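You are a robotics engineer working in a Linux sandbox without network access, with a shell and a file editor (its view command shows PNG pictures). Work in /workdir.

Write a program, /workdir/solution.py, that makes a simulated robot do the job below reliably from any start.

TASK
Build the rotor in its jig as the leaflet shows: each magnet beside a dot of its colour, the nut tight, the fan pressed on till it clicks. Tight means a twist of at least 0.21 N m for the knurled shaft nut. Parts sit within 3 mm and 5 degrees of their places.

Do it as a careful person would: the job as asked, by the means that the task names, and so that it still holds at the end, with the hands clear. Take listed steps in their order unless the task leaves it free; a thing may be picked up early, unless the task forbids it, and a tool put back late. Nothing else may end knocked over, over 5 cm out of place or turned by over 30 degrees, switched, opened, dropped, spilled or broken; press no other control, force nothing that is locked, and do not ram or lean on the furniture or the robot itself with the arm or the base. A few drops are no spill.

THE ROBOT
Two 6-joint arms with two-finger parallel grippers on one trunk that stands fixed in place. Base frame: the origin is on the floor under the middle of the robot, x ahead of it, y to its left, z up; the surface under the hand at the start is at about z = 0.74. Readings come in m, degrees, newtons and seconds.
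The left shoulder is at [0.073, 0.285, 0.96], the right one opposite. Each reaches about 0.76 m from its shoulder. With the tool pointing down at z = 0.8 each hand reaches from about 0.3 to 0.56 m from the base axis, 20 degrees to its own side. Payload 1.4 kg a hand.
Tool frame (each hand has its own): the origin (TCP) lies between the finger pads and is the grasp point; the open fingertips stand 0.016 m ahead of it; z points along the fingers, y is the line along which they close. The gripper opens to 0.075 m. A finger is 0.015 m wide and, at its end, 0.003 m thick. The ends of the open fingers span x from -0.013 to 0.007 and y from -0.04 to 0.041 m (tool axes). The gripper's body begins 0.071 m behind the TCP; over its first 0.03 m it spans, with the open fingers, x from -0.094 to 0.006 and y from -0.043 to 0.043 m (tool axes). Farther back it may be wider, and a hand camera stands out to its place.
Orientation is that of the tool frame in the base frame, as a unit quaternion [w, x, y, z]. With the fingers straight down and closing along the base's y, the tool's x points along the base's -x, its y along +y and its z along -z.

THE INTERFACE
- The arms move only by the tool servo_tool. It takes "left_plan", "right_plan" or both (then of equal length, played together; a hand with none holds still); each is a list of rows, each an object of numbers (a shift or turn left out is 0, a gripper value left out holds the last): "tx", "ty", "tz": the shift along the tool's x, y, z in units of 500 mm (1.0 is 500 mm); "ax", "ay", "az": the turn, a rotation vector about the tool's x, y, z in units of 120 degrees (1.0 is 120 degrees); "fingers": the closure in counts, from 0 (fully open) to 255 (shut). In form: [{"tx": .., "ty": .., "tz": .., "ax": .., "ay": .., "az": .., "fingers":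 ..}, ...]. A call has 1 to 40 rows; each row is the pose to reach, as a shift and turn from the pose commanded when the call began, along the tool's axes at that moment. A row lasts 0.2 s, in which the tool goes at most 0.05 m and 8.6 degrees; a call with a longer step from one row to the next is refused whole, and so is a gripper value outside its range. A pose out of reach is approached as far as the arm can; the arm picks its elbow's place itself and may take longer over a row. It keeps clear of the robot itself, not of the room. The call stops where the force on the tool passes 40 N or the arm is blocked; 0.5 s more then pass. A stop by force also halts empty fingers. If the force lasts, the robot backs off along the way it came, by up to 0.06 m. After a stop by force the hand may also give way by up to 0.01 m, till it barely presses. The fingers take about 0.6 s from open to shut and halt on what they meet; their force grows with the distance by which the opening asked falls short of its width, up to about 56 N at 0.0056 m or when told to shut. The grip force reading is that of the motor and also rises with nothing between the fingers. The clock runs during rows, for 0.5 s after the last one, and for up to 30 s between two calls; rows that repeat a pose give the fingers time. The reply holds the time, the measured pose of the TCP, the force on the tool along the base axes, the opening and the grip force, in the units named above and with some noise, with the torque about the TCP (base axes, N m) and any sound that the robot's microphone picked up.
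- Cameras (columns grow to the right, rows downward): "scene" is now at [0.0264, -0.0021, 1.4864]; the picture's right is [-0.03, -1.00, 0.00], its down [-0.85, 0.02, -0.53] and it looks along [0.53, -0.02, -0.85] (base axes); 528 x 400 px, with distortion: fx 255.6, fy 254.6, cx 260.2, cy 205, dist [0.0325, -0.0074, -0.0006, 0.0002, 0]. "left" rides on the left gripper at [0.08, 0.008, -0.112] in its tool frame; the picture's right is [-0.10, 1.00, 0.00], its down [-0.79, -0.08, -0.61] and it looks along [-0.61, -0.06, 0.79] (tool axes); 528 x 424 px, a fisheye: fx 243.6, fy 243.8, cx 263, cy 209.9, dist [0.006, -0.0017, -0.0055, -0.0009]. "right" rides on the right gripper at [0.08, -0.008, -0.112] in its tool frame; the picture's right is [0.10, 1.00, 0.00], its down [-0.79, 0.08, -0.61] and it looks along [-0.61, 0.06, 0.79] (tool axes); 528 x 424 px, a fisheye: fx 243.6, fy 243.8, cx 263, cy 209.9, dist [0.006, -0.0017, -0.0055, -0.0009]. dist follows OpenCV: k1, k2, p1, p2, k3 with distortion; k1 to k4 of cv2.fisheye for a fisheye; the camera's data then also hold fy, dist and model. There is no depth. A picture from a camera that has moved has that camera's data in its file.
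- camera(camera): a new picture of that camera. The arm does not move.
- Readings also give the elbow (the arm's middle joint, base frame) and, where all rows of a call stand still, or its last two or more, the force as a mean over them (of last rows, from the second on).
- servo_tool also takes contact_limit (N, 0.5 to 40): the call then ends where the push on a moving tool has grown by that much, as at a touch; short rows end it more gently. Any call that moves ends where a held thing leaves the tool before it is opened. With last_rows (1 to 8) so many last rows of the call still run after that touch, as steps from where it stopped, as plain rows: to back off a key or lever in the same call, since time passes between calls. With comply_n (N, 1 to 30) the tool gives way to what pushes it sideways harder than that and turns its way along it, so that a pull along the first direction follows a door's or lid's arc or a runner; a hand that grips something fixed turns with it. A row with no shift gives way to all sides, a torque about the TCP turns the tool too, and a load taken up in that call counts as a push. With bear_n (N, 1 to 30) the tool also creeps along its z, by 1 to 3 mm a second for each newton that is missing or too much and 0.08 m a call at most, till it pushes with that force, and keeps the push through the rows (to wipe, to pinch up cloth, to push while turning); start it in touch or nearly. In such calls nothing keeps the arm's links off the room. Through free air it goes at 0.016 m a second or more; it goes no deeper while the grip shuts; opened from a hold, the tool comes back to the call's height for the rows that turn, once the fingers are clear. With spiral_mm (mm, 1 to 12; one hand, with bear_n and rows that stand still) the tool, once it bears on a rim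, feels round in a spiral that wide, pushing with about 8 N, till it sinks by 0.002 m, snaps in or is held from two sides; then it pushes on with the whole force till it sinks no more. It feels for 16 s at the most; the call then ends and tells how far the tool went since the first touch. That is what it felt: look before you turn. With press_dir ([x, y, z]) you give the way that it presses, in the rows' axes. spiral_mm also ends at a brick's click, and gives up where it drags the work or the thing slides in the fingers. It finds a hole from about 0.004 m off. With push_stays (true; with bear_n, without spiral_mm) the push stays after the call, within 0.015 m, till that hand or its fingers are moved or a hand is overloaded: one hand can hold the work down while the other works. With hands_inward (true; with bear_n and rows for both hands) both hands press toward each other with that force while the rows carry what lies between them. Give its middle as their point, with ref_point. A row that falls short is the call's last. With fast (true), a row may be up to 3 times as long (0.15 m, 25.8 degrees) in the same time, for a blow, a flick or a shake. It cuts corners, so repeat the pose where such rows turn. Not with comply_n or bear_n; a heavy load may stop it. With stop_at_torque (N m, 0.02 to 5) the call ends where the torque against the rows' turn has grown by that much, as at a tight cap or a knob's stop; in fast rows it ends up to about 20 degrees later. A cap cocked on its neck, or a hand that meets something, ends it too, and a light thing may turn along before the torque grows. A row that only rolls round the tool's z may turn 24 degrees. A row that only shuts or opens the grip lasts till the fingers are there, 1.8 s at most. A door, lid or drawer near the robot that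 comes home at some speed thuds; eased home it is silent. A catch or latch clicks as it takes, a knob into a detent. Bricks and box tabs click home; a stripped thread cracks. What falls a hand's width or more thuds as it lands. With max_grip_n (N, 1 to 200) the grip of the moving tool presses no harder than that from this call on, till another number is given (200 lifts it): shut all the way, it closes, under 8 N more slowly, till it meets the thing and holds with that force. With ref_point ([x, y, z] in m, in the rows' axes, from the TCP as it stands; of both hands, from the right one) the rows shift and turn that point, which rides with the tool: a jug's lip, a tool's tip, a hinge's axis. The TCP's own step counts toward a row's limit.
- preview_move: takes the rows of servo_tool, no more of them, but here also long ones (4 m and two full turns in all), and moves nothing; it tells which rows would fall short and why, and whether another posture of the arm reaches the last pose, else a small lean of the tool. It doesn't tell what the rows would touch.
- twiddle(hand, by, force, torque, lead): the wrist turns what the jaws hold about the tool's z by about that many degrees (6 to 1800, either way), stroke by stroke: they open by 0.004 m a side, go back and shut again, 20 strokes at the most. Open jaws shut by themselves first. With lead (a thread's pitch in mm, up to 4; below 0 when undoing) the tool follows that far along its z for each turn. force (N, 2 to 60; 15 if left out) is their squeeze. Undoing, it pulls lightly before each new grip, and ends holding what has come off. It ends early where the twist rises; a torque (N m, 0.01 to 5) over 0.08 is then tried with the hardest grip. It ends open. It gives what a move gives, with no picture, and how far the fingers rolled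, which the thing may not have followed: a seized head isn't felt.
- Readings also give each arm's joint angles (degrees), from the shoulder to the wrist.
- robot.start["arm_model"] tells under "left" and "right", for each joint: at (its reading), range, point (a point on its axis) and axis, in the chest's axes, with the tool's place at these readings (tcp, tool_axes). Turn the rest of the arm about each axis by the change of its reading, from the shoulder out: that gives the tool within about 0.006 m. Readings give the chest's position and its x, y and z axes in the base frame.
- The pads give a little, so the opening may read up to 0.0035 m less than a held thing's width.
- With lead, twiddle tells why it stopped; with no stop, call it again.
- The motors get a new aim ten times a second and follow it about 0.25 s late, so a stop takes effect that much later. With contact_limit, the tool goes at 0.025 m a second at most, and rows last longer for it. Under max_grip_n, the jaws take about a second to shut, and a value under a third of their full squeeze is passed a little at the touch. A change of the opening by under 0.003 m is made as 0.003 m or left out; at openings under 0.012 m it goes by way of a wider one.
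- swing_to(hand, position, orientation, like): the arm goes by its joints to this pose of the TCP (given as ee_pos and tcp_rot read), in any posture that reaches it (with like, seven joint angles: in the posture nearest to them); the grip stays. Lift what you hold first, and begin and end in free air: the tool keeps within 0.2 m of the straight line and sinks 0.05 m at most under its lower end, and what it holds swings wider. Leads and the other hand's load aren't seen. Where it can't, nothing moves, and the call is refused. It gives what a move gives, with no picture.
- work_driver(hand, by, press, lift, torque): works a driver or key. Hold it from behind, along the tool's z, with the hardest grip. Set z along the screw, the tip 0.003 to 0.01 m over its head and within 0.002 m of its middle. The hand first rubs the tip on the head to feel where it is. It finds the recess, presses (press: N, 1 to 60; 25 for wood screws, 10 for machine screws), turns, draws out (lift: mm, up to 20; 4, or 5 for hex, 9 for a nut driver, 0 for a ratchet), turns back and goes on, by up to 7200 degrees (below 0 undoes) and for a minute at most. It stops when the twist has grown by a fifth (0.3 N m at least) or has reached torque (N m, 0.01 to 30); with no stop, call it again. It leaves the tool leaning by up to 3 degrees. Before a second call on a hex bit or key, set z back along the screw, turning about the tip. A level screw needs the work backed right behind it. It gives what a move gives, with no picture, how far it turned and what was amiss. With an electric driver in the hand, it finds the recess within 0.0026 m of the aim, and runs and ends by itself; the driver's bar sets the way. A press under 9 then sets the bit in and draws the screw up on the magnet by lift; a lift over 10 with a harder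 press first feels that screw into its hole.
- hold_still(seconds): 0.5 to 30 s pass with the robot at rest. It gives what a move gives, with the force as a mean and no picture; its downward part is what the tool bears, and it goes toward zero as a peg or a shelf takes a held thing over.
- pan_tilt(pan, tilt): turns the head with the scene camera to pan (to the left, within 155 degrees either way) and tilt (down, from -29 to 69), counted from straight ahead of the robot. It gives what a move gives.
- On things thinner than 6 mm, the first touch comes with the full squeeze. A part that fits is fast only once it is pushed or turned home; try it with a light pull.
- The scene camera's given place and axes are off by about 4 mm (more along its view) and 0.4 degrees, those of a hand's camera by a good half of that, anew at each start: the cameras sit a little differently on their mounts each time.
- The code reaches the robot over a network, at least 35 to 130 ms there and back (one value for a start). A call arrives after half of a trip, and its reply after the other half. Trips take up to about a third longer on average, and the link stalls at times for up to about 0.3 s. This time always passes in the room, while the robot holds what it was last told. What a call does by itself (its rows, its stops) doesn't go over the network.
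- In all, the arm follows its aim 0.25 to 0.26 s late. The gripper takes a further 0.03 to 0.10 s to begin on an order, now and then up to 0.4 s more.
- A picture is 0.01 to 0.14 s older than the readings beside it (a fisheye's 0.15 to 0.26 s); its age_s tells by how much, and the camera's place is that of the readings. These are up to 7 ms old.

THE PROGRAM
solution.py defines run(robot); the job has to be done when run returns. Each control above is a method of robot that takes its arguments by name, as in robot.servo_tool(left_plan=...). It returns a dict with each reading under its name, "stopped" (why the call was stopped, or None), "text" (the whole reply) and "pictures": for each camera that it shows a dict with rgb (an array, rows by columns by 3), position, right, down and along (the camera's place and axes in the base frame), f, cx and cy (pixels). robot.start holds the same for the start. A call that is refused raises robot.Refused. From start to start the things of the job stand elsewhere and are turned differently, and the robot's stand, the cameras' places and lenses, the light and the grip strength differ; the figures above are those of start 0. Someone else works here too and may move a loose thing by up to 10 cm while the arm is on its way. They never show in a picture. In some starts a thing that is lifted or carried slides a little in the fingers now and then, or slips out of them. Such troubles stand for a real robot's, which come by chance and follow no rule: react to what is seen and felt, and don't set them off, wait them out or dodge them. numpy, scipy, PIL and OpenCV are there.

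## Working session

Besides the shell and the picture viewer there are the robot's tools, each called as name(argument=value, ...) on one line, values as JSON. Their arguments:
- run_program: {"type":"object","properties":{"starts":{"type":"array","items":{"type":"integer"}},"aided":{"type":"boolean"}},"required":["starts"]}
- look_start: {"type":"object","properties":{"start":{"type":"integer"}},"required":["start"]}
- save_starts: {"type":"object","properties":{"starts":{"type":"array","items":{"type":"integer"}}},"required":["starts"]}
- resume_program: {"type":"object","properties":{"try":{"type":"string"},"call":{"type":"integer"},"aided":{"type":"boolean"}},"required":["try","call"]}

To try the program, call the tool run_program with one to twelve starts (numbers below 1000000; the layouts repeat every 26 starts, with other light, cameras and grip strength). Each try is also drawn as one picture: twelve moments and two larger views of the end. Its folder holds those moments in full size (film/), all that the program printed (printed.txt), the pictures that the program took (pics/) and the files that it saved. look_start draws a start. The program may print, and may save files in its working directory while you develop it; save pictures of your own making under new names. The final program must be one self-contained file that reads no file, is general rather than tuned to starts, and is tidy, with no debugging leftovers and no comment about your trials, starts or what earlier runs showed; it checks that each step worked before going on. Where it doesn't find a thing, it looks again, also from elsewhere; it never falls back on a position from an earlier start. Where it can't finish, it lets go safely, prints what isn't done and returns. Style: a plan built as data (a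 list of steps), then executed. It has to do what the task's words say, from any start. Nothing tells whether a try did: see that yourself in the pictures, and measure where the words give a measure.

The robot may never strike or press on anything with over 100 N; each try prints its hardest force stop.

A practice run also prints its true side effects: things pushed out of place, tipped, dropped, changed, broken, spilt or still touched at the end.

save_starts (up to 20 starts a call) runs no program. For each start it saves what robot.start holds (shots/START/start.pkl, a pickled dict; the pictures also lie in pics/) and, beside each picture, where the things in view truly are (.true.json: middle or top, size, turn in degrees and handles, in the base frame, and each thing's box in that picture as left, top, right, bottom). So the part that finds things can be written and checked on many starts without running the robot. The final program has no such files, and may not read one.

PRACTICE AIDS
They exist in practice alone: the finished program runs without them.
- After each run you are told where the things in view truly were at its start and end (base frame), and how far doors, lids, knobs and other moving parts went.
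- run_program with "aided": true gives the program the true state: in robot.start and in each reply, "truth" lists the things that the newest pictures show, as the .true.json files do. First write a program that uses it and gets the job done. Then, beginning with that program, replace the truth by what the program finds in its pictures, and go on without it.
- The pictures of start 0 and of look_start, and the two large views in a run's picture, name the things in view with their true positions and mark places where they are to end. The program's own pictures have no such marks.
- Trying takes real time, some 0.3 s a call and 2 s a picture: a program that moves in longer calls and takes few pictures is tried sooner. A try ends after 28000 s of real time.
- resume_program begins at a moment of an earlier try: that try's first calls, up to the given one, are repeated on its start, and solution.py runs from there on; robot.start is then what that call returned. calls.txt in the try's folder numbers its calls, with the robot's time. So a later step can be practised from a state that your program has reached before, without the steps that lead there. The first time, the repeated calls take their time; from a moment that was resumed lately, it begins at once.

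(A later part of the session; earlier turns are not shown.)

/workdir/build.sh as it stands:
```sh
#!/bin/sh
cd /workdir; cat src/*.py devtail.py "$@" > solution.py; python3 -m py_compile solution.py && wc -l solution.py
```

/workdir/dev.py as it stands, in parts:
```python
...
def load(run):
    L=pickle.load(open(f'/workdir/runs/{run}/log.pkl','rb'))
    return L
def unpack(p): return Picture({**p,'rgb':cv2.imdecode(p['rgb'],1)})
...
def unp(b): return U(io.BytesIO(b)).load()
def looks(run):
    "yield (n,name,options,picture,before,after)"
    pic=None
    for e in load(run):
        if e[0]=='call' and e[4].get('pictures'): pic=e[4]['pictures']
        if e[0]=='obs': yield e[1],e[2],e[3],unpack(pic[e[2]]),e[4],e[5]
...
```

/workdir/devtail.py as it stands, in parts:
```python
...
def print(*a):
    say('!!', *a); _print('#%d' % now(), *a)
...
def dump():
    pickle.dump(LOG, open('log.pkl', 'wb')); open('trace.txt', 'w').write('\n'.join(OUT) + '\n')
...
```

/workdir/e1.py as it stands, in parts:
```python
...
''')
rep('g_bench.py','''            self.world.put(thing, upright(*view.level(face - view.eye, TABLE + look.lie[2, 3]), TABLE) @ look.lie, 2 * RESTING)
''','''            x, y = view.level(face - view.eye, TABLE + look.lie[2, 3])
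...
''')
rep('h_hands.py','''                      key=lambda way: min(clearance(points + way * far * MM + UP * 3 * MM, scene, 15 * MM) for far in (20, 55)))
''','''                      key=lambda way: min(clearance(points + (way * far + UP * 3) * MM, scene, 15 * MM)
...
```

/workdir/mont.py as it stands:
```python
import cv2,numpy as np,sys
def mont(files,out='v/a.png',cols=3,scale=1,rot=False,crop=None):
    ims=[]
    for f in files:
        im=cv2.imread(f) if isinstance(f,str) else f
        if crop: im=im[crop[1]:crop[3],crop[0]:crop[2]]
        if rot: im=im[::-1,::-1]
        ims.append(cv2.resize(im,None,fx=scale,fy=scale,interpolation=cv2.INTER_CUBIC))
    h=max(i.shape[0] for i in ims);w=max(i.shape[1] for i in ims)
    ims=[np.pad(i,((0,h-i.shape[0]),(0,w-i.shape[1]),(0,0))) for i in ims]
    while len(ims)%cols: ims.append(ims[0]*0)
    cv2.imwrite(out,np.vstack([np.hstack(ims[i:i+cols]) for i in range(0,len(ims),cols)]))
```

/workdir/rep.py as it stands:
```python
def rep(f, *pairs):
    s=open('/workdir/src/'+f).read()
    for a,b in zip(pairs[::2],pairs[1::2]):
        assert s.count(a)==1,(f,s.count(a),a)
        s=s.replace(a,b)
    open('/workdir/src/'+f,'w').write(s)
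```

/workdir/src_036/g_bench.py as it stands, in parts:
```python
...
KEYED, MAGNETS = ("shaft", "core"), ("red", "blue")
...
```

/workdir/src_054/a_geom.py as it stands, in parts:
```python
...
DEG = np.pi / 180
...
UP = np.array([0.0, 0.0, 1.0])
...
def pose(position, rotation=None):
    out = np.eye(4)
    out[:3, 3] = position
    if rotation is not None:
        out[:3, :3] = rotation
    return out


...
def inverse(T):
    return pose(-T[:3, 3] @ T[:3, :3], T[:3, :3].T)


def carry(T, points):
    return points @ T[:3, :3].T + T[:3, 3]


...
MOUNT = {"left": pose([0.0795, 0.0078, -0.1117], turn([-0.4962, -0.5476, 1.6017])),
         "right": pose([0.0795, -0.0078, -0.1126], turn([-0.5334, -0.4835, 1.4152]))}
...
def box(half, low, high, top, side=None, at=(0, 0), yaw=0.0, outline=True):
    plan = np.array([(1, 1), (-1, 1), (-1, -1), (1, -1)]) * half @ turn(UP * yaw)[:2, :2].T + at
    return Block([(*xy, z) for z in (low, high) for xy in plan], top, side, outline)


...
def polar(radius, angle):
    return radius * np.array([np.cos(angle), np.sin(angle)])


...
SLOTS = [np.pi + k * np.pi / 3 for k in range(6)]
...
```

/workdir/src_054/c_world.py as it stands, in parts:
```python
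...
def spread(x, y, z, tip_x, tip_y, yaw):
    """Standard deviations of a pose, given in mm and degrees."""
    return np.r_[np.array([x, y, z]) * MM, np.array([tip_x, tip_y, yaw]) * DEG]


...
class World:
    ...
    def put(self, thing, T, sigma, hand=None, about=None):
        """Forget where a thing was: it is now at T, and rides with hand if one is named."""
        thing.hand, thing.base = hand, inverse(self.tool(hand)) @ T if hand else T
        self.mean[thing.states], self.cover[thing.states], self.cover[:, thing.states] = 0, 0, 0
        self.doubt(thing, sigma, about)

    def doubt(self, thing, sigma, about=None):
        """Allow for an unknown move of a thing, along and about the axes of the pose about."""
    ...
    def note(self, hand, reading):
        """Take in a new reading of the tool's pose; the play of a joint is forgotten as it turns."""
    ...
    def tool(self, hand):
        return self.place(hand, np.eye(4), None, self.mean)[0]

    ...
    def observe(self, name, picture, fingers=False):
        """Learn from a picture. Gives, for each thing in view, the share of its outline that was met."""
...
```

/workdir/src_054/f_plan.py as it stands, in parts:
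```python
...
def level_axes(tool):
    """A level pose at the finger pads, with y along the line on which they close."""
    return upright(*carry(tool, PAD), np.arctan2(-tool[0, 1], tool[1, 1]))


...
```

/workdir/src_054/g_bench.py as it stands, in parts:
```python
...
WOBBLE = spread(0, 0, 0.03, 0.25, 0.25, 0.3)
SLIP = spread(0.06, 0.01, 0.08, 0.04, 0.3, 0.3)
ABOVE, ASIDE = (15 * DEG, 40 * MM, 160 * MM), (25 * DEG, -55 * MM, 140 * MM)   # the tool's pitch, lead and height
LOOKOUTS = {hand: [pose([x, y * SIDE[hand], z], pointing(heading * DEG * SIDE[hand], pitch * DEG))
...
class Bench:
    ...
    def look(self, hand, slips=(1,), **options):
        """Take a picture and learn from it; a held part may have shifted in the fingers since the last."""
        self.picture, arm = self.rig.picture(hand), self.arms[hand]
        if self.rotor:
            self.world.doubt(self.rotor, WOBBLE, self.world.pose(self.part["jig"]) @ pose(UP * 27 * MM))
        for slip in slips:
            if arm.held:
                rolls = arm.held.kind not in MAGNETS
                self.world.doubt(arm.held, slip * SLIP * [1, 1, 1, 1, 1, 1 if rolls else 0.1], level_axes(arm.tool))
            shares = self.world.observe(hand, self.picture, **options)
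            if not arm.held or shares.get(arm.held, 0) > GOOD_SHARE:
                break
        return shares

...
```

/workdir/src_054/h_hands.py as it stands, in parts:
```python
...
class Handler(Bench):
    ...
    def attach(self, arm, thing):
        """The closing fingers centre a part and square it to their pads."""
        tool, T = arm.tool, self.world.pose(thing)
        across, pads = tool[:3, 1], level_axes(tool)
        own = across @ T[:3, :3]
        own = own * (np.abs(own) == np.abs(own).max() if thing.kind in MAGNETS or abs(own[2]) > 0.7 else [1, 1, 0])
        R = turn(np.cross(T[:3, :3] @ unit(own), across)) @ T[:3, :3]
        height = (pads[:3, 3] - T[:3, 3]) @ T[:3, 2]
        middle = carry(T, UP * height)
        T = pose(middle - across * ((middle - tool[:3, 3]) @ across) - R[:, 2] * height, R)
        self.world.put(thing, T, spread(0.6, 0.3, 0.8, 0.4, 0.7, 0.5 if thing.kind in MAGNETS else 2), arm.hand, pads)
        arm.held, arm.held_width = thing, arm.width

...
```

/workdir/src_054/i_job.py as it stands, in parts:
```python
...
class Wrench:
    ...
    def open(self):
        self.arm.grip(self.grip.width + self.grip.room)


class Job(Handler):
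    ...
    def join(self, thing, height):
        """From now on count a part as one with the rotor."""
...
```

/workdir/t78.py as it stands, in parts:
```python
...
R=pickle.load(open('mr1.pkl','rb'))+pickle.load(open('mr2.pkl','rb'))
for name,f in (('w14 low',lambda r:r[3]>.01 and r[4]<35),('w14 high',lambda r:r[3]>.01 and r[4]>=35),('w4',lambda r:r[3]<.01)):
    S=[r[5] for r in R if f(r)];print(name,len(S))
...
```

```bash
cd /workdir && cat > t77.py <<'EOF'
# replay magnet holds with a shaded top / other doubts; error of the foot against the rotor
from dev import *
import multiprocessing
def prep():
  C=pickle.load(open('mh1.pkl','rb'))+pickle.load(open('mh2.pkl','rb'));by={};out=[]
  for c in C:
    if len(c['rows'])>1 and c['rows'][0][7]>84: by.setdefault(c['run'],[]).append(c)
  for run,cs in by.items():
    L=load(run);calls={e[1]:e for e in L if e[0]=='call'};obs={}
    for e in L:
        if e[0]=='obs': obs.setdefault(e[1],e)
    for c in cs:
        rows=[r for r in c['rows'][:6] if r[7]>80];S=[]
        for r in rows:
            n=int(r[0]);e=obs[n];S.append((r,e[2],calls[n][4]['pictures'][e[2]],calls[n][4]['truth']))
        out.append((run,c['kind'],c['width'],c['base'],obs[int(rows[0][0])][4],S))
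  pickle.dump(out,open('mcases.pkl','wb'))
if not os.path.exists('mcases.pkl'): prep()
VARS=eval(sys.argv[1])
def one(c):
    run,kind,width,base,b,S=c;out=[]
    for shade,rot,lo,hi in VARS:
        o=[]
        for i,(r,name,p,truth) in enumerate(S):
            pic=unpack(p)
            if i==0:
                w=unp(b);t=[t for t in w.things if t.hand][0]
                t.shapes=[box((2.5,8),lo,hi,kind,kind)]+[box((2.5,8),hi,hi+.04,"finger",outline=False)]*shade
                A=level_axes(w.tool(name));T=w.pose(t)
                w.put(t,T,spread(.6,.3,.8,.4,.7*max(rot,.6),.5),name,A)
            w.note(name,pic.told@inverse(MOUNT[name]))
            slip=4 if r[7]>110 else 1.5
            w.doubt(t,slip*SLIP*[1,1,1,1,rot,.1],level_axes(w.tool(name)))
            ro=[x for x in w.things if x.kind=='rotor'][0];w.doubt(ro,WOBBLE)
            s=w.observe(name,pic);A=level_axes(w.tool(name));T=w.pose(t);Rg=w.tool(name)@base
            mid=carry(T,UP*.016);tr=min([x for x in truth if 'magnet' in x['name']],key=lambda x:np.linalg.norm(mid-x['centre']))
            co=[x for x in truth if 'core' in x['name']]
            if co: e=((T[:3,3]-carry(w.pose(ro),UP*.071))-(tr['centre']-.016*Rg[:3,2]-co[0]['centre']))@A[:3,:3]*1e3
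            else: e=np.full(3,np.nan)
            o.append(((T[:3,2]-Rg[:3,2])@A[:3,0]/DEG,*e,s.get(t,0),r[7]))
        out.append(o)
    return (run,S[0][0][0],kind,width,S[0][0][1],np.array(out))
R=multiprocessing.Pool(2).map(one,pickle.load(open('mcases.pkl','rb')))
pickle.dump(R,open('mr.pkl','wb'))
for name,f in (('w14 low',lambda r:r[3]>.01 and r[4]<35),('w14 high',lambda r:r[3]>.01 and r[4]>=35),('w4',lambda r:r[3]<.01)):
    S=[r[5] for r in R if f(r)];print(name,len(S))
    for v,var in enumerate(VARS):
        for w,A in (('2nd',np.array([s[v,1] for s in S])),('last',np.array([s[v,-1] for s in S if s.shape[1]>3]))):
            print('  ',var,w,len(A),'lean,x,y,z,share',np.nanmedian(A,0)[:5],'+-',(np.nanpercentile(A,84,axis=0)-np.nanpercentile(A,16,axis=0))[:4]/2)
EOF
time python3 t77.py "[(0,1,.3,31.7),(0,.3,.3,31.7),(1,.3,.3,31.7),(1,.3,0,32.4)]"
```

```text
w14 low 53
   (0, 1, 0.3, 31.7) 2nd 53 lean,x,y,z,share [-2.21  0.6   0.18 -0.07  0.87] +- [0.88 0.53 0.28 0.35]
   (0, 1, 0.3, 31.7) last 33 lean,x,y,z,share [-3.39  0.92  0.05 -0.13  0.89] +- [1.29 0.59 0.41 0.52]
   (0, 0.3, 0.3, 31.7) 2nd 53 lean,x,y,z,share [-0.41 -0.07  0.19  0.04  0.83] +- [0.2  0.58 0.29 0.42]
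   (0, 0.3, 0.3, 31.7) last 33 lean,x,y,z,share [-0.89  0.15  0.01  0.    0.84] +- [0.44 0.65 0.4  0.53]
   (1, 0.3, 0.3, 31.7) 2nd 53 lean,x,y,z,share [ 0.06 -0.44  0.19  1.21  0.76] +- [0.12 0.65 0.32 0.6 ]
   (1, 0.3, 0.3, 31.7) last 33 lean,x,y,z,share [ 0.15 -0.78  0.01  1.31  0.73] +- [0.28 0.63 0.4  0.66]
   (1, 0.3, 0, 32.4) 2nd 53 lean,x,y,z,share [-0.14 -0.18  0.18  1.04  0.74] +- [0.27 0.58 0.31 0.55]
   (1, 0.3, 0, 32.4) last 33 lean,x,y,z,share [-0.31 -0.31 -0.01  1.06  0.76] +- [0.42 0.75 0.41 0.69]
w14 high 40
   (0, 1, 0.3, 31.7) 2nd 40 lean,x,y,z,share [-0.94  0.23  0.3  -0.12  0.88] +- [0.89 1.2  0.42 0.56]
   (0, 1, 0.3, 31.7) last 19 lean,x,y,z,share [-2.27  0.77  0.31 -0.29  0.94] +- [1.39 1.2  0.31 0.53]
   (0, 0.3, 0.3, 31.7) 2nd 40 lean,x,y,z,share [-0.15 -0.27  0.31 -0.07  0.83] +- [0.14 1.   0.42 0.57]
   (0, 0.3, 0.3, 31.7) last 19 lean,x,y,z,share [-0.38 -0.04  0.27 -0.2   0.92] +- [0.27 1.17 0.32 0.58]
   (1, 0.3, 0.3, 31.7) 2nd 40 lean,x,y,z,share [ 0.06 -0.52  0.33  0.49  0.8 ] +- [0.06 0.9  0.39 0.62]
   (1, 0.3, 0.3, 31.7) last 19 lean,x,y,z,share [ 0.1  -0.67  0.29  0.81  0.82] +- [0.24 1.16 0.35 0.64]
   (1, 0.3, 0, 32.4) 2nd 40 lean,x,y,z,share [-0.11 -0.28  0.32  0.06  0.78] +- [0.26 1.11 0.4  0.85]
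   (1, 0.3, 0, 32.4) last 19 lean,x,y,z,share [-0.35 -0.07  0.28  0.13  0.83] +- [0.33 1.18 0.32 0.69]
w4 66
   (0, 1, 0.3, 31.7) 2nd 66 lean,x,y,z,share [-0.3  -0.38  0.23  0.7   0.93] +- [0.21 0.83 0.35 0.39]
   (0, 1, 0.3, 31.7) last 28 lean,x,y,z,share [-0.44 -0.6   0.29  0.86  0.93] +- [0.29 0.64 0.43 0.48]
   (0, 0.3, 0.3, 31.7) 2nd 66 lean,x,y,z,share [-0.05 -0.49  0.24  0.79  0.93] +- [0.04 0.82 0.36 0.41]
   (0, 0.3, 0.3, 31.7) last 28 lean,x,y,z,share [-0.07 -0.81  0.3   0.84  0.94] +- [0.04 0.58 0.44 0.46]
   (1, 0.3, 0.3, 31.7) 2nd 66 lean,x,y,z,share [-0.03 -0.47  0.23  0.6   0.92] +- [0.1  0.87 0.35 0.51]
   (1, 0.3, 0.3, 31.7) last 28 lean,x,y,z,share [-0.05 -0.55  0.28  0.58  0.95] +- [0.16 0.57 0.44 0.48]
   (1, 0.3, 0, 32.4) 2nd 66 lean,x,y,z,share [-0.09 -0.61  0.24 -0.02  0.87] +- [0.1  0.91 0.36 0.56]
   (1, 0.3, 0, 32.4) last 28 lean,x,y,z,share [-0.16 -0.59  0.27  0.24  0.92] +- [0.16 0.64 0.48 0.59]
real	3m30.578s
user	6m44.789s
sys	0m2.427s
```

```bash
cd /workdir && cat > t79.py <<'EOF'
# true foot offset before each magnet peck, and whether it went in
from dev import *
import re
C=pickle.load(open('mh1.pkl','rb'))+pickle.load(open('mh2.pkl','rb'));by={};P=[]
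for c in C:
    if len(c['rows'])>1 and c['rows'][0][7]>84: by.setdefault(c['run'],[]).append(c)
for run,cs in by.items():
    L=load(run);calls={e[1]:e for e in L if e[0]=='call'};marks={e[2]:e[3] for e in L if e[0]=='mark'}
    for c in cs:
        R=c['rows']
        for i in range(len(R)-1):
            if 88.5<R[i][7]<94 and R[i+1][7]<88:
                nxt=[r[7] for r in R[i+1:i+3]];ok=min(nxt)<82.5
                j=unp(marks[int(R[i][0])]);arm=[a for a in j.arms.values() if a.held][0];A=level_axes(arm.tool);T=j.world.pose(arm.held);Rg=arm.tool@c['base']
                truth=calls[int(R[i][0])][4]['truth'];co=[x for x in truth if 'core' in x['name']]
                if not co: continue
                tr=min([x for x in truth if 'magnet' in x['name']],key=lambda x:np.linalg.norm(carry(T,UP*.016)-x['centre']))
                foot=tr['centre']-.016*Rg[:3,2]-co[0]['centre']
                sl=min([np.r_[polar(.0207,a+(co[0]['yaw']+90)*DEG),0] for a in SLOTS],key=lambda s:np.linalg.norm((s-foot)[:2]))
                e=(foot-sl)@A[:3,:3]*1e3
                P.append((c['width']>.01,R[i][1],e[0],e[1],R[i][3],ok))
P=np.array(P);pickle.dump(P,open('pecks.pkl','wb'))
EOF
python3 t79.py; cat > t80.py <<'EOF'
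import pickle,numpy as np
P=pickle.load(open('pecks.pkl','rb'))
for w in (1,0):
  for lo,hi in ((20,32),(32,40),(40,60)):
    S=P[(P[:,0]==w)&(P[:,1]>=lo)&(P[:,1]<hi)&(abs(P[:,4])<3.5)]
    print('w14' if w else 'w4',lo,hi,len(S),' '.join('%.1f:%d/%d'%(x,(T:=S[abs(S[:,2]-x)<.35])[:,5].sum(),len(T)) for x in np.arange(-3.5,3,.7)))
  S=P[(P[:,0]==w)&(abs(P[:,4])<3.5)]
  print('   y',' '.join('%.1f:%d/%d'%(x,(T:=S[abs(S[:,3]-x)<.25])[:,5].sum(),len(T)) for x in np.arange(-2,2.1,.5)))
  S=P[(P[:,0]==w)]
  print('   tilt',' '.join('%d:%d/%d'%(x,(T:=S[abs(S[:,4]-x)<.5])[:,5].sum(),len(T)) for x in range(-1,10)))
EOF
python3 t80.py
```

```text
w14 20 32 50 -3.5:0/0 -2.8:0/1 -2.1:3/3 -1.4:6/11 -0.7:11/13 0.0:8/12 0.7:4/6 1.4:2/2 2.1:1/2 2.8:0/0
w14 32 40 35 -3.5:0/2 -2.8:4/5 -2.1:7/8 -1.4:4/4 -0.7:9/11 0.0:4/4 0.7:1/1 1.4:0/0 2.1:0/0 2.8:0/0
w14 40 60 17 -3.5:2/2 -2.8:4/5 -2.1:2/2 -1.4:2/2 -0.7:2/2 0.0:0/1 0.7:1/1 1.4:0/0 2.1:0/0 2.8:0/0
   y -2.0:3/5 -1.5:2/4 -1.0:11/11 -0.5:15/18 0.0:23/29 0.5:18/23 1.0:4/7 1.5:2/2 2.0:1/1
   tilt -1:0/1 0:12/13 1:25/31 2:27/34 3:14/22 4:5/16 5:2/4 6:4/23 7:3/16 8:0/1 9:0/0
w4 20 32 3 -3.5:0/0 -2.8:0/0 -2.1:0/0 -1.4:1/1 -0.7:1/1 0.0:1/1 0.7:0/0 1.4:0/0 2.1:0/0 2.8:0/0
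w4 32 40 55 -3.5:1/1 -2.8:2/2 -2.1:4/6 -1.4:12/15 -0.7:11/12 0.0:13/15 0.7:1/1 1.4:0/0 2.1:1/2 2.8:0/1
w4 40 60 21 -3.5:1/1 -2.8:4/5 -2.1:2/2 -1.4:5/6 -0.7:4/4 0.0:1/2 0.7:0/0 1.4:1/1 2.1:0/0 2.8:0/0
   y -2.0:1/2 -1.5:6/7 -1.0:6/8 -0.5:14/16 0.0:15/18 0.5:13/15 1.0:6/6 1.5:3/4 2.0:1/2
   tilt -1:0/0 0:20/25 1:45/53 2:1/1 3:0/0 4:0/0 5:0/0 6:0/0 7:0/0 8:0/0 9:0/0
```

```bash
cd /workdir && python3 - <<'EOF'
from rep import rep
rep('g_bench.py','''SLIP = spread(0.06, 0.01, 0.08, 0.04, 0.3, 0.3)
''','''SLIP, MAGNET_SLIP = spread(0.06, 0.01, 0.08, 0.04, 0.3, 0.3), spread(0.06, 0.01, 0.08, 0.04, 0.05, 0.03)
''','''                rolls = arm.held.kind not in MAGNETS
                self.world.doubt(arm.held, slip * SLIP * [1, 1, 1, 1, 1, 1 if rolls else 0.1], level_axes(arm.tool))
''','''                sigma = slip * (MAGNET_SLIP if arm.held.kind in MAGNETS else SLIP)
                self.world.doubt(arm.held, sigma, level_axes(arm.tool))
''')
rep('h_hands.py','''        self.world.put(thing, T, spread(0.6, 0.3, 0.8, 0.4, 0.7, 0.5 if thing.kind in MAGNETS else 2), arm.hand, pads)
''','''        turns = (0.4, 0.35, 0.5) if thing.kind in MAGNETS else (0.4, 0.7, 2)
        self.world.put(thing, T, spread(0.6, 0.3, 0.8, *turns), arm.hand, pads)
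''')
EOF
./tr.sh 054_start95 385 535 220 | grep -v "look"; ./tr.sh 054_start94 295 317 220
```

```text
stands out 4 0.0
==== step 8 put a magnet into slot 6 call 386 t 569.2 real 10:33:44
located holder (436.2 -201.7 -0.0) tilt 0.1,0.0 yaw -71.7 TRUE (437 -195 0) tilt 0 yaw 19 
magnets ['blue']
way blue 5.3 right cost 5.3 w5 pitch 35 direct
 #391 st r 200 F [-2.5, -1.0, -0.4] w 19.1 g 0.0
 #394 settle 1 [ 2.3 -1.2 -0. ]
 #400 settle 5 [-1. -0.1 -0.9]
 #401 settle 0 [-1.4 0.1 -0.8]
 #402 st r 50 F [-1.7, -1.5, 1.7] w 4.0 g 54.3
attached blue (414.8 -208.5 5.0) tilt -0.5,-0.1 yaw 17.8 TRUE (417 -203 5) tilt 1 yaw 19
 #404 st r F [-0.4, -0.4, -1.2] w 0.0 g 39.2 ['stopped in row 5 (right hand): the held thing left the tool; the commanded pose is now the measured one']
!! put a magnet into slot 6: the blue slipped out of the fingers
 #405 st r 200 F [-0.9, 0.0, 0.1] w 11.9 g 0.1
 #408 st r 200 F [0.8, 1.0, -0.4] w 74.9 g 0.1
stands out 5 None
stands out 5 None
located holder (437.8 -201.3 0.0) tilt 0.0,0.0 yaw -72.1 TRUE (439 -195 0) tilt 0 yaw 19 
magnets
spot blue True (430.9 -183.5 13.0) tilt -0.0,57.3 yaw 0.0 TRUE (435 -165 5) tilt 90 yaw 102
spot blue True (437.0 -187.4 7.5) tilt -6.1,57.0 yaw -83.9 TRUE (435 -165 5) tilt 90 yaw 102
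examined blue True (437.7 -187.1 7.4) tilt -11.2,56.2 yaw -85.4 TRUE (435 -165 5) tilt 90 yaw 102
way blue 27.5 right cost 5.6 w32 pitch 90 via (436.0 0.0 2.5) tilt -57.3,0.0 yaw 0.0
 #423 st r 200 F [-2.8, -1.2, -0.5] w 43.9 g 0.0
 #426 settle 1 [-0.2 0. -0.9]
!! put a magnet into slot 6: something is in the hand's way
 #430 st r 200 F [0.3, 0.1, 0.8] w 56.2 g 0.1 ["right hand out of reach, approached as far as the arm can: row 1 (row 1: the arm can't take that pose from this posture; short by 0.0 m and 3.0 degrees)"]
!! letting go: the arm can't go there
 #431 st r 200 F [-0.9, 0.2, -0.1] w 68.0 g 0.1
stands out 5 None
stands out 5 None
located holder (440.4 -193.5 0.0) tilt 0.0,0.0 yaw -73.5 TRUE (441 -186 0) tilt 0 yaw 17 
magnets
spot blue True (434.7 -177.4 13.0) tilt -0.0,57.3 yaw 0.0 TRUE (439 -158 5) tilt 90 yaw 101
spot blue True (443.0 -179.4 7.5) tilt -16.3,54.9 yaw -73.4 TRUE (439 -158 5) tilt 90 yaw 101
examined blue True (440.9 -180.0 7.2) tilt -10.4,56.3 yaw -83.9 TRUE (439 -158 5) tilt 90 yaw 101
way blue 30.9 right cost 9.0 w32 pitch 90 via (436.0 0.0 2.5) tilt -57.3,0.0 yaw 0.0
 #448 st r 200 F [-1.4, -0.4, -0.8] w 43.9 g 0.0
 #451 settle 1 [-1.8 1. -0.7]
 #454 settle 2 [-0.9 0.4 -0.6]
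 #455 settle 0 [-0.3 2. -0.3]
 #456 st r 50 F [-0.9, -0.4, 0.6] w 30.2 g 54.3
attached blue (440.7 -180.3 8.4) tilt -10.0,56.4 yaw -80.2 TRUE (442 -159 5) tilt 90 yaw 101
 #465 settle 2 [0.6 0.3 1.3]
 feel 0.7 (0, 0, 0) -> [0.4 0.2 1.4] F [-1.1, 0.4, 1.6] TRUE (419 7 0) tilt 90 yaw 181
 #469 st r 200 F [0.7, 0.6, -0.5] w 44.3 g 0.1
 #471 st r 200 F [1.2, 1.3, -1.2] w 74.9 g 0.0
spot blue True (436.6 0.6 2.5) tilt -57.3,0.2 yaw -0.2 TRUE (419 7 0) tilt 90 yaw 181
examined blue True (436.0 1.2 2.5) tilt -57.3,-0.2 yaw 0.2 TRUE (419 7 0) tilt 90 yaw 181
located blue (436.0 1.2 2.5) tilt -57.3,-0.2 yaw 0.2 TRUE (419 7 0) tilt 90 yaw 181 
way blue 4.1 left cost 4.1 w16 pitch 40 via (420.0 270.0 0.0) tilt 0.0,0.0 yaw 0.0
 #480 st l 200 F [-0.4, -0.8, -0.2] w 27.7 g 0.1
 #484 settle 1 [-0.7 0.1 1.4]
 #487 settle 2 [ 0.4 -0.9 0.3]
 #488 settle 0 [ 0.8 -0.8 0.5]
 #489 st l 50 F [-0.9, 0.4, 1.5] w 14.8 g 53.7
attached blue (436.0 1.8 2.5) tilt -57.3,-0.3 yaw 0.1 TRUE (419 7 0) tilt 90 yaw 180
 #498 st l F [-1.1, 0.2, 1.5] w 0.0 g 41.8 ['stopped in row 3 (left hand): the held thing left the tool; the commanded pose is now the measured one']
!! put a magnet into slot 6: the blue slipped out of the fingers
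 #499 st l 200 F [0.9, -0.5, 0.3] w 11.9 g 0.0
 #502 st l 200 F [1.9, 0.0, 0.0] w 74.9 g 0.1
stands out 5 None
stands out 5 None
located holder (442.3 -192.4 -0.0) tilt 0.0,0.0 yaw -74.8 TRUE (443 -186 0) tilt 0 yaw 16 
magnets
spot blue True (419.8 267.4 0.0) tilt 0.0,0.0 yaw -90.0 TRUE (415 272 0) tilt 0 yaw 76
spot blue True (420.4 268.8 0.0) tilt 0.0,0.0 yaw -117.2 TRUE (415 272 0) tilt 0 yaw 76
examined blue True (420.2 268.0 0.0) tilt -0.0,0.0 yaw -106.9 TRUE (415 272 0) tilt 0 yaw 76
way blue 3.2 left cost 3.2 w16 pitch 33 direct
 #520 st l 200 F [-2.5, -0.1, -0.2] w 27.7 g 0.1
 #523 settle 1 [ 0.4 -1.2 0.9]
 #525 settle 1 [ 0.2 -0.3 -0.3]
 #526 settle 0 [ 0.7 0. -0.3]
 #527 st l 50 F [-1.6, 0.1, 0.3] w 14.8 g 53.9
attached blue (420.0 268.2 0.0) tilt -0.0,-0.0 yaw -106.9 TRUE (415 273 0) tilt 0 yaw 75
 #296 look r [ 0.1 -0.3 0. ] ho98 ji86 st100 fa81 ri100 ro73
located holder (470.3 -255.9 -0.0) tilt 0.0,0.0 yaw -82.9 TRUE (464 -258 0) tilt 0 yaw 7 
magnets ['red', 'blue', 'red', 'blue']
spot blue True (452.1 -15.0 2.5) tilt -49.6,-28.6 yaw 30.0 TRUE (429 -25 0) tilt 90 yaw 30
 #301 look r [-1.3 0.6 -0.1] ji76 st97 ri98 nu96 ro75 bl100
spot blue True (448.2 -14.2 2.5) tilt -49.3,-29.1 yaw 30.5 TRUE (429 -25 0) tilt 90 yaw 30
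 #303 look r [-0.8 0.8 -0.9] ho96 ji78 st97 fa100 ri98 nu88 ro75 re66 bl88 re75 bl93 bl97
 #305 look r [ 1.3 -1.6 -0.2] ji63 st95 ri98 ro72 bl95
examined blue True (448.7 -14.4 2.5) tilt -49.5,-28.9 yaw 30.2 TRUE (429 -25 0) tilt 90 yaw 30
way blue 4.4 right cost 4.4 w16 pitch 40 via (360.0 -270.0 0.0) tilt 0.0,0.0 yaw 0.0
 #306 st r 200 F [2.9, 1.4, 0.8] w 28.3 g 0.1
 #308 look r [-0.5 -1.4 -1.2] ji65 st57 ri78 ro55 bl100 bl100
 #309 settle 1 [ 1.5 -1.1 0.8]
 #310 look r [-1. 0.6 -0.3] ji45 st40 ri66 ro70 bl100
 #312 settle 2 [-0.2 -0.6 -0.5]
 #313 look r [-0.3 0.2 -0.4] ji64 st15 ri62 ro57 bl98
 #313 settle 0 [-0.2 -0.8 -0.6]
 #314 st r 50 F [0.5, 0.3, -1.1] w 14.9 g 42.8
attached blue (447.8 -12.8 2.5) tilt -49.4,-29.0 yaw 30.3 TRUE (429 -24 0) tilt 90 yaw 29
 #316 st r F [1.4, 0.0, -1.0] w 6.7 g 0.0 ['stopped in row 3 (right hand): the held thing left the tool; the commanded pose is now the measured one']
!! put a magnet into slot 2: the blue slipped out of the fingers
 #317 st r 200 F [-0.4, -0.7, -0.4] w 19.1 g 0.0
```

```bash
cd /workdir && ./build.sh && awk 'length>120' src/*.py
```

```text
2033 solution.py
```

run_program(starts=[88,94,76,80,97,98,99,100,101,102,103,104], aided=true)

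```text
start 88: the program ran to its end; ended at 1181 s after 781 calls; force stops 0; side effects: none; picture: runs/055_start88/film.png
truly, at the start (base frame, m): collared shaft middle [0.45, 0.163, 0.797], turned 122.0 degrees; slotted core middle [0.568, 0.435, 0.756], turned -13.0 degrees; brass end ring middle [0.421, 0.278, 0.747], turned 170.0 degrees; red magnet middle [0.432, -0.022, 0.761], turned -60.0 degrees; blue magnet middle [0.456, -0.063, 0.761], turned -60.0 degrees; red magnet middle [0.479, -0.104, 0.761], turned -60.0 degrees; blue magnet middle [0.473, 0.002, 0.761], turned -60.0 degrees; red magnet middle [0.497, -0.039, 0.761], turned -60.0 degrees; blue magnet middle [0.521, -0.079, 0.761], turned -60.0 degrees; knurled shaft nut middle [0.602, 0.024, 0.746], turned -42.0 degrees; cooling fan middle [0.649, -0.064, 0.747], turned 180.0 degrees; magnet holder middle [0.476, -0.051, 0.747], turned -60.0 degrees; shaft holder middle [0.655, 0.29, 0.754], turned -90.0 degrees
truly, at the end (base frame, m): collared shaft middle [0.585, 0.15, 0.814], turned -89.0 degrees; slotted core middle [0.585, 0.15, 0.811], turned -91.0 degrees; brass end ring middle [0.585, 0.15, 0.833], turned -52.0 degrees; knurled shaft nut middle [0.585, 0.15, 0.846], turned -46.0 degrees; cooling fan middle [0.585, 0.15, 0.862], turned -129.0 degrees
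#781 done, twist 0.35 t 1181.4

start 94: the program ran to its end; ended at 1332 s after 876 calls; force stops 0; side effects: none; picture: runs/055_start94/film.png
truly, at the start (base frame, m): collared shaft middle [0.591, 0.272, 0.797], turned 2.0 degrees; slotted core middle [0.363, -0.08, 0.756], turned 60.0 degrees; brass end ring middle [0.452, 0.068, 0.747], turned -72.0 degrees; red magnet middle [0.435, -0.215, 0.761], turned -83.0 degrees; blue magnet middle [0.44, -0.261, 0.761], turned -83.0 degrees; red magnet middle [0.446, -0.308, 0.761], turned -83.0 degrees; blue magnet middle [0.482, -0.209, 0.761], turned -83.0 degrees; red magnet middle [0.488, -0.256, 0.761], turned -83.0 degrees; blue magnet middle [0.493, -0.302, 0.761], turned -83.0 degrees; knurled shaft nut middle [0.721, -0.096, 0.746], turned 56.0 degrees; cooling fan middle [0.649, -0.275, 0.747], turned 6.0 degrees; magnet holder middle [0.464, -0.259, 0.747], turned -83.0 degrees; shaft holder middle [0.605, 0.04, 0.754], turned -90.0 degrees
truly, at the end (base frame, m): collared shaft middle [0.535, -0.1, 0.814], turned -90.0 degrees; slotted core middle [0.535, -0.1, 0.811], turned -94.0 degrees; brass end ring middle [0.535, -0.1, 0.833], turned -70.0 degrees; knurled shaft nut middle [0.535, -0.1, 0.846], turned 24.0 degrees; cooling fan middle [0.535, -0.1, 0.862], turned 21.0 degrees; magnet holder middle [0.464, -0.258, 0.747], turned -85.0 degrees
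#67 slide the core onto the shaft: the core isn't where it was
#183 put a magnet into slot 2: the blue slipped out of the fingers
#507 set the nut on: the nut slipped out of the fingers
#876 done, twist 0.44 t 1332.1

start 76: the program ran to its end; ended at 1095 s after 759 calls; force stops 0; side effects: none; picture: runs/055_start76/film.png
truly, at the start (base frame, m): collared shaft middle [0.631, -0.041, 0.797], turned 177.0 degrees; slotted core middle [0.441, 0.01, 0.756], turned 148.0 degrees; brass end ring middle [0.564, 0.236, 0.747], turned 128.0 degrees; red magnet middle [0.375, -0.165, 0.761], turned -54.0 degrees; blue magnet middle [0.403, -0.203, 0.761], turned -54.0 degrees; red magnet middle [0.431, -0.241, 0.761], turned -54.0 degrees; blue magnet middle [0.414, -0.137, 0.761], turned -54.0 degrees; red magnet middle [0.442, -0.174, 0.761], turned -54.0 degrees; blue magnet middle [0.469, -0.212, 0.761], turned -54.0 degrees; knurled shaft nut middle [0.614, -0.129, 0.746], turned 44.0 degrees; cooling fan middle [0.577, -0.241, 0.747], turned 76.0 degrees; magnet holder middle [0.422, -0.189, 0.747], turned -54.0 degrees; shaft holder middle [0.605, 0.04, 0.754], turned -90.0 degrees
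truly, at the end (base frame, m): collared shaft middle [0.535, -0.1, 0.814], turned -91.0 degrees; slotted core middle [0.535, -0.1, 0.811], turned -92.0 degrees; brass end ring middle [0.535, -0.1, 0.833], turned 127.0 degrees; knurled shaft nut middle [0.535, -0.1, 0.846], turned -29.0 degrees; cooling fan middle [0.535, -0.1, 0.862], turned 59.0 degrees; magnet holder middle [0.423, -0.188, 0.747], turned -54.0 degrees
#759 done, twist 0.33 t 1095.1

start 80: the program ran to its end; ended at 1228 s after 803 calls; force stops 0; side effects: none; picture: runs/055_start80/film.png
truly, at the start (base frame, m): collared shaft middle [0.395, 0.127, 0.797], turned -50.0 degrees; slotted core middle [0.647, 0.039, 0.756], turned -154.0 degrees; brass end ring middle [0.43, 0.221, 0.747], turned 126.0 degrees; red magnet middle [0.407, 0.003, 0.761], turned -55.0 degrees; blue magnet middle [0.434, -0.035, 0.761], turned -55.0 degrees; red magnet middle [0.461, -0.074, 0.761], turned -55.0 degrees; red magnet middle [0.473, -0.008, 0.761], turned -55.0 degrees; blue magnet middle [0.5, -0.046, 0.761], turned -55.0 degrees; knurled shaft nut middle [0.619, -0.086, 0.746], turned 108.0 degrees; cooling fan middle [0.673, -0.16, 0.747], turned -2.0 degrees; magnet holder middle [0.454, -0.022, 0.747], turned -55.0 degrees; shaft holder middle [0.605, 0.24, 0.754], turned -90.0 degrees
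truly, at the end (base frame, m): collared shaft middle [0.535, 0.1, 0.814], turned -89.0 degrees; slotted core middle [0.535, 0.1, 0.811], turned -89.0 degrees; brass end ring middle [0.535, 0.1, 0.833], turned 67.0 degrees; knurled shaft nut middle [0.535, 0.1, 0.846], turned 100.0 degrees; cooling fan middle [0.535, 0.1, 0.862], turned 31.0 degrees
#803 done, twist 0.40 t 1228.0

start 97: the program ran to its end; ended at 1325 s after 865 calls; force stops 0; side effects: none; picture: runs/055_start97/film.png
truly, at the start (base frame, m): collared shaft middle [0.399, 0.33, 0.797], turned 135.0 degrees; slotted core middle [0.704, 0.017, 0.756], turned -34.0 degrees; brass end ring middle [0.531, 0.135, 0.747], turned -137.0 degrees; red magnet middle [0.403, -0.058, 0.761], turned -93.0 degrees; blue magnet middle [0.4, -0.105, 0.761], turned -93.0 degrees; red magnet middle [0.398, -0.152, 0.761], turned -93.0 degrees; blue magnet middle [0.45, -0.06, 0.761], turned -93.0 degrees; red magnet middle [0.448, -0.107, 0.761], turned -93.0 degrees; blue magnet middle [0.446, -0.154, 0.761], turned -93.0 degrees; knurled shaft nut middle [0.706, -0.1, 0.746], turned -26.0 degrees; cooling fan middle [0.627, -0.149, 0.747], turned -27.0 degrees; magnet holder middle [0.424, -0.106, 0.747], turned -93.0 degrees; shaft holder middle [0.655, 0.14, 0.754], turned -90.0 degrees
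truly, at the end (base frame, m): collared shaft middle [0.585, 0.0, 0.814], turned -89.0 degrees; slotted core middle [0.585, 0.0, 0.811], turned -92.0 degrees; brass end ring middle [0.585, 0.0, 0.833], turned -122.0 degrees; knurled shaft nut middle [0.585, 0.0, 0.846], turned -41.0 degrees; cooling fan middle [0.585, 0.0, 0.862], turned -32.0 degrees
#401 lay the end ring on: the ring isn't where it was
#865 done, twist 0.47 t 1325.4

start 98: the program ran to its end; ended at 1238 s after 828 calls; force stops 0; side effects: none; picture: runs/055_start98/film.png
truly, at the start (base frame, m): collared shaft middle [0.573, 0.154, 0.797], turned 127.0 degrees; slotted core middle [0.443, 0.038, 0.756], turned -81.0 degrees; brass end ring middle [0.34, 0.052, 0.747], turned 4.0 degrees; red magnet middle [0.493, -0.217, 0.761], turned -85.0 degrees; blue magnet middle [0.497, -0.263, 0.761], turned -85.0 degrees; red magnet middle [0.502, -0.31, 0.761], turned -85.0 degrees; blue magnet middle [0.541, -0.212, 0.761], turned -85.0 degrees; red magnet middle [0.545, -0.259, 0.761], turned -85.0 degrees; blue magnet middle [0.549, -0.306, 0.761], turned -85.0 degrees; knurled shaft nut middle [0.623, -0.159, 0.746], turned -2.0 degrees; cooling fan middle [0.661, -0.254, 0.747], turned -131.0 degrees; magnet holder middle [0.521, -0.261, 0.747], turned -85.0 degrees; shaft holder middle [0.605, 0.04, 0.754], turned -90.0 degrees
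truly, at the end (base frame, m): collared shaft middle [0.535, -0.1, 0.814], turned -89.0 degrees; slotted core middle [0.535, -0.1, 0.811], turned -90.0 degrees; brass end ring middle [0.535, -0.1, 0.833], turned -10.0 degrees; red magnet middle [0.545, -0.118, 0.811], turned -149.0 degrees; blue magnet middle [0.525, -0.082, 0.811], turned -150.0 degrees; red magnet middle [0.546, -0.082, 0.811], turned -30.0 degrees; blue magnet middle [0.556, -0.1, 0.811], turned -90.0 degrees; knurled shaft nut middle [0.535, -0.1, 0.846], turned -25.0 degrees; cooling fan middle [0.535, -0.1, 0.862], turned -96.0 degrees; magnet holder middle [0.522, -0.262, 0.747], turned -84.0 degrees
#828 done, twist 0.35 t 1238.0

start 99: the program ran to its end; ended at 1091 s after 726 calls; force stops 0; side effects: none; picture: runs/055_start99/film.png
truly, at the start (base frame, m): collared shaft middle [0.37, 0.159, 0.797], turned -155.0 degrees; slotted core middle [0.597, -0.066, 0.756], turned -137.0 degrees; brass end ring middle [0.521, 0.345, 0.747], turned -72.0 degrees; red magnet middle [0.336, 0.026, 0.761], turned -96.0 degrees; blue magnet middle [0.331, -0.02, 0.761], turned -96.0 degrees; red magnet middle [0.326, -0.067, 0.761], turned -96.0 degrees; blue magnet middle [0.384, 0.021, 0.761], turned -96.0 degrees; red magnet middle [0.379, -0.026, 0.761], turned -96.0 degrees; blue magnet middle [0.374, -0.072, 0.761], turned -96.0 degrees; knurled shaft nut middle [0.596, 0.09, 0.746], turned 175.0 degrees; cooling fan middle [0.553, -0.195, 0.747], turned -52.0 degrees; shaft holder middle [0.555, 0.24, 0.754], turned -90.0 degrees; magnet holder middle [0.355, -0.023, 0.747], turned -96.0 degrees
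truly, at the end (base frame, m): collared shaft middle [0.485, 0.1, 0.814], turned -89.0 degrees; slotted core middle [0.485, 0.1, 0.811], turned -89.0 degrees; brass end ring middle [0.485, 0.1, 0.833], turned -91.0 degrees; knurled shaft nut middle [0.485, 0.1, 0.846], turned -146.0 degrees; cooling fan middle [0.485, 0.1, 0.862], turned -52.0 degrees; shaft holder middle [0.555, 0.24, 0.754], turned -90.0 degrees
#726 done, twist 0.41 t 1091.0

start 100: the program ran to its end; ended at 1360 s after 896 calls; force stops 0; side effects: none; picture: runs/055_start100/film.png
truly, at the start (base frame, m): collared shaft middle [0.317, 0.12, 0.797], turned 102.0 degrees; slotted core middle [0.416, -0.014, 0.756], turned -96.0 degrees; brass end ring middle [0.439, 0.258, 0.747], turned -23.0 degrees; red magnet middle [0.428, -0.149, 0.761], turned -93.0 degrees; blue magnet middle [0.426, -0.196, 0.761], turned -93.0 degrees; red magnet middle [0.423, -0.243, 0.761], turned -93.0 degrees; blue magnet middle [0.476, -0.151, 0.761], turned -93.0 degrees; red magnet middle [0.474, -0.198, 0.761], turned -93.0 degrees; blue magnet middle [0.471, -0.245, 0.761], turned -93.0 degrees; knurled shaft nut middle [0.56, -0.213, 0.746], turned -88.0 degrees; cooling fan middle [0.62, -0.312, 0.747], turned -145.0 degrees; magnet holder middle [0.45, -0.197, 0.747], turned -93.0 degrees; shaft holder middle [0.605, 0.14, 0.754], turned -90.0 degrees
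truly, at the end (base frame, m): collared shaft middle [0.535, 0.0, 0.814], turned -89.0 degrees; slotted core middle [0.535, 0.0, 0.811], turned -90.0 degrees; brass end ring middle [0.535, 0.0, 0.833], turned -112.0 degrees; knurled shaft nut middle [0.535, 0.0, 0.846], turned -117.0 degrees; cooling fan middle [0.535, 0.0, 0.862], turned -142.0 degrees; magnet holder middle [0.454, -0.198, 0.747], turned -94.0 degrees
#206 put a magnet into slot 1: the red slipped out of the fingers
#896 done, twist 0.50 t 1359.5

start 101: the program ran to its end; ended at 1379 s after 875 calls; force stops 0; side effects: none; picture: runs/055_start101/film.png
truly, at the start (base frame, m): collared shaft middle [0.483, 0.225, 0.797], turned -161.0 degrees; slotted core middle [0.488, 0.314, 0.756], turned -3.0 degrees; brass end ring middle [0.427, 0.075, 0.747], turned -18.0 degrees; red magnet middle [0.481, -0.112, 0.761], turned -113.0 degrees; blue magnet middle [0.463, -0.156, 0.761], turned -113.0 degrees; red magnet middle [0.444, -0.199, 0.761], turned -113.0 degrees; blue magnet middle [0.526, -0.131, 0.761], turned -113.0 degrees; red magnet middle [0.507, -0.175, 0.761], turned -113.0 degrees; blue magnet middle [0.488, -0.218, 0.761], turned -113.0 degrees; knurled shaft nut middle [0.671, 0.022, 0.746], turned 67.0 degrees; cooling fan middle [0.631, -0.099, 0.747], turned 59.0 degrees; magnet holder middle [0.485, -0.165, 0.747], turned -113.0 degrees
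truly, at the end (base frame, m): collared shaft middle [0.535, 0.05, 0.814], turned -90.0 degrees; slotted core middle [0.535, 0.05, 0.811], turned -89.0 degrees; brass end ring middle [0.535, 0.05, 0.833], turned -133.0 degrees; knurled shaft nut middle [0.535, 0.05, 0.846], turned 30.0 degrees; cooling fan middle [0.535, 0.05, 0.862], turned 73.0 degrees; magnet holder middle [0.485, -0.165, 0.747], turned -113.0 degrees
#377 lay the end ring on: the ring slipped out of the fingers
#875 done, twist 0.41 t 1379.1

start 102: the program ran to its end; ended at 1144 s after 759 calls; force stops 0; side effects: none; picture: runs/055_start102/film.png
truly, at the start (base frame, m): collared shaft middle [0.631, -0.041, 0.797], turned 177.0 degrees; slotted core middle [0.441, 0.01, 0.756], turned 148.0 degrees; brass end ring middle [0.564, 0.236, 0.747], turned 128.0 degrees; red magnet middle [0.375, -0.165, 0.761], turned -54.0 degrees; blue magnet middle [0.403, -0.203, 0.761], turned -54.0 degrees; red magnet middle [0.431, -0.241, 0.761], turned -54.0 degrees; blue magnet middle [0.414, -0.137, 0.761], turned -54.0 degrees; red magnet middle [0.442, -0.174, 0.761], turned -54.0 degrees; blue magnet middle [0.469, -0.212, 0.761], turned -54.0 degrees; knurled shaft nut middle [0.614, -0.129, 0.746], turned 44.0 degrees; cooling fan middle [0.577, -0.241, 0.747], turned 76.0 degrees; shaft holder middle [0.605, 0.04, 0.754], turned -90.0 degrees; magnet holder middle [0.422, -0.189, 0.747], turned -54.0 degrees
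truly, at the end (base frame, m): collared shaft middle [0.535, -0.1, 0.814], turned -89.0 degrees; slotted core middle [0.535, -0.1, 0.811], turned -89.0 degrees; brass end ring middle [0.535, -0.1, 0.833], turned 69.0 degrees; cooling fan middle [0.535, -0.1, 0.862], turned 63.0 degrees; magnet holder middle [0.424, -0.188, 0.747], turned -54.0 degrees
#331 lay the end ring on: the ring slipped out of the fingers
#759 done, twist 0.31 t 1143.5

start 103: the program ran to its end; ended at 1133 s after 743 calls; force stops 0; side effects: none; picture: runs/055_start103/film.png
truly, at the start (base frame, m): collared shaft middle [0.653, 0.086, 0.797], turned 154.0 degrees; slotted core middle [0.48, 0.18, 0.756], turned -80.0 degrees; brass end ring middle [0.517, 0.33, 0.747], turned -63.0 degrees; red magnet middle [0.342, -0.004, 0.761], turned -73.0 degrees; blue magnet middle [0.356, -0.049, 0.761], turned -73.0 degrees; red magnet middle [0.37, -0.094, 0.761], turned -73.0 degrees; blue magnet middle [0.388, 0.01, 0.761], turned -73.0 degrees; red magnet middle [0.402, -0.035, 0.761], turned -73.0 degrees; blue magnet middle [0.415, -0.08, 0.761], turned -73.0 degrees; knurled shaft nut middle [0.633, 0.013, 0.746], turned 113.0 degrees; cooling fan middle [0.652, -0.07, 0.747], turned 63.0 degrees; magnet holder middle [0.379, -0.042, 0.747], turned -73.0 degrees; shaft holder middle [0.605, 0.19, 0.754], turned -90.0 degrees
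truly, at the end (base frame, m): collared shaft middle [0.535, 0.05, 0.814], turned -89.0 degrees; slotted core middle [0.535, 0.05, 0.811], turned -88.0 degrees; brass end ring middle [0.535, 0.05, 0.833], turned -46.0 degrees; knurled shaft nut middle [0.535, 0.05, 0.846], turned 77.0 degrees; cooling fan middle [0.535, 0.05, 0.862], turned 69.0 degrees
#743 done, twist 0.37 t 1133.2

start 104: the program ran to its end; ended at 1050 s after 719 calls; force stops 0; side effects: none; picture: runs/055_start104/film.png
truly, at the start (base frame, m): collared shaft middle [0.423, 0.203, 0.797], turned -64.0 degrees; slotted core middle [0.344, 0.042, 0.756], turned -101.0 degrees; brass end ring middle [0.614, -0.154, 0.747], turned -115.0 degrees; red magnet middle [0.402, -0.17, 0.761], turned -71.0 degrees; blue magnet middle [0.417, -0.215, 0.761], turned -71.0 degrees; red magnet middle [0.432, -0.259, 0.761], turned -71.0 degrees; blue magnet middle [0.447, -0.155, 0.761], turned -71.0 degrees; red magnet middle [0.462, -0.199, 0.761], turned -71.0 degrees; blue magnet middle [0.477, -0.244, 0.761], turned -71.0 degrees; knurled shaft nut middle [0.589, -0.225, 0.746], turned 67.0 degrees; cooling fan middle [0.665, -0.308, 0.747], turned -167.0 degrees; magnet holder middle [0.439, -0.207, 0.747], turned -71.0 degrees; shaft holder middle [0.605, 0.04, 0.754], turned -90.0 degrees
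truly, at the end (base frame, m): collared shaft middle [0.535, -0.1, 0.814], turned -89.0 degrees; slotted core middle [0.535, -0.1, 0.811], turned -90.0 degrees; brass end ring middle [0.535, -0.1, 0.833], turned -131.0 degrees; red magnet middle [0.545, -0.082, 0.811], turned -30.0 degrees; blue magnet middle [0.525, -0.082, 0.811], turned 31.0 degrees; red magnet middle [0.545, -0.118, 0.811], turned 30.0 degrees; blue magnet middle [0.556, -0.1, 0.811], turned -90.0 degrees; red magnet middle [0.515, -0.1, 0.811], turned -90.0 degrees; blue magnet middle [0.525, -0.118, 0.811], turned -30.0 degrees; knurled shaft nut middle [0.535, -0.1, 0.846], turned 87.0 degrees; cooling fan middle [0.535, -0.1, 0.862], turned -120.0 degrees; magnet holder middle [0.442, -0.208, 0.747], turned -72.0 degrees
#719 done, twist 0.37 t 1049.6
```

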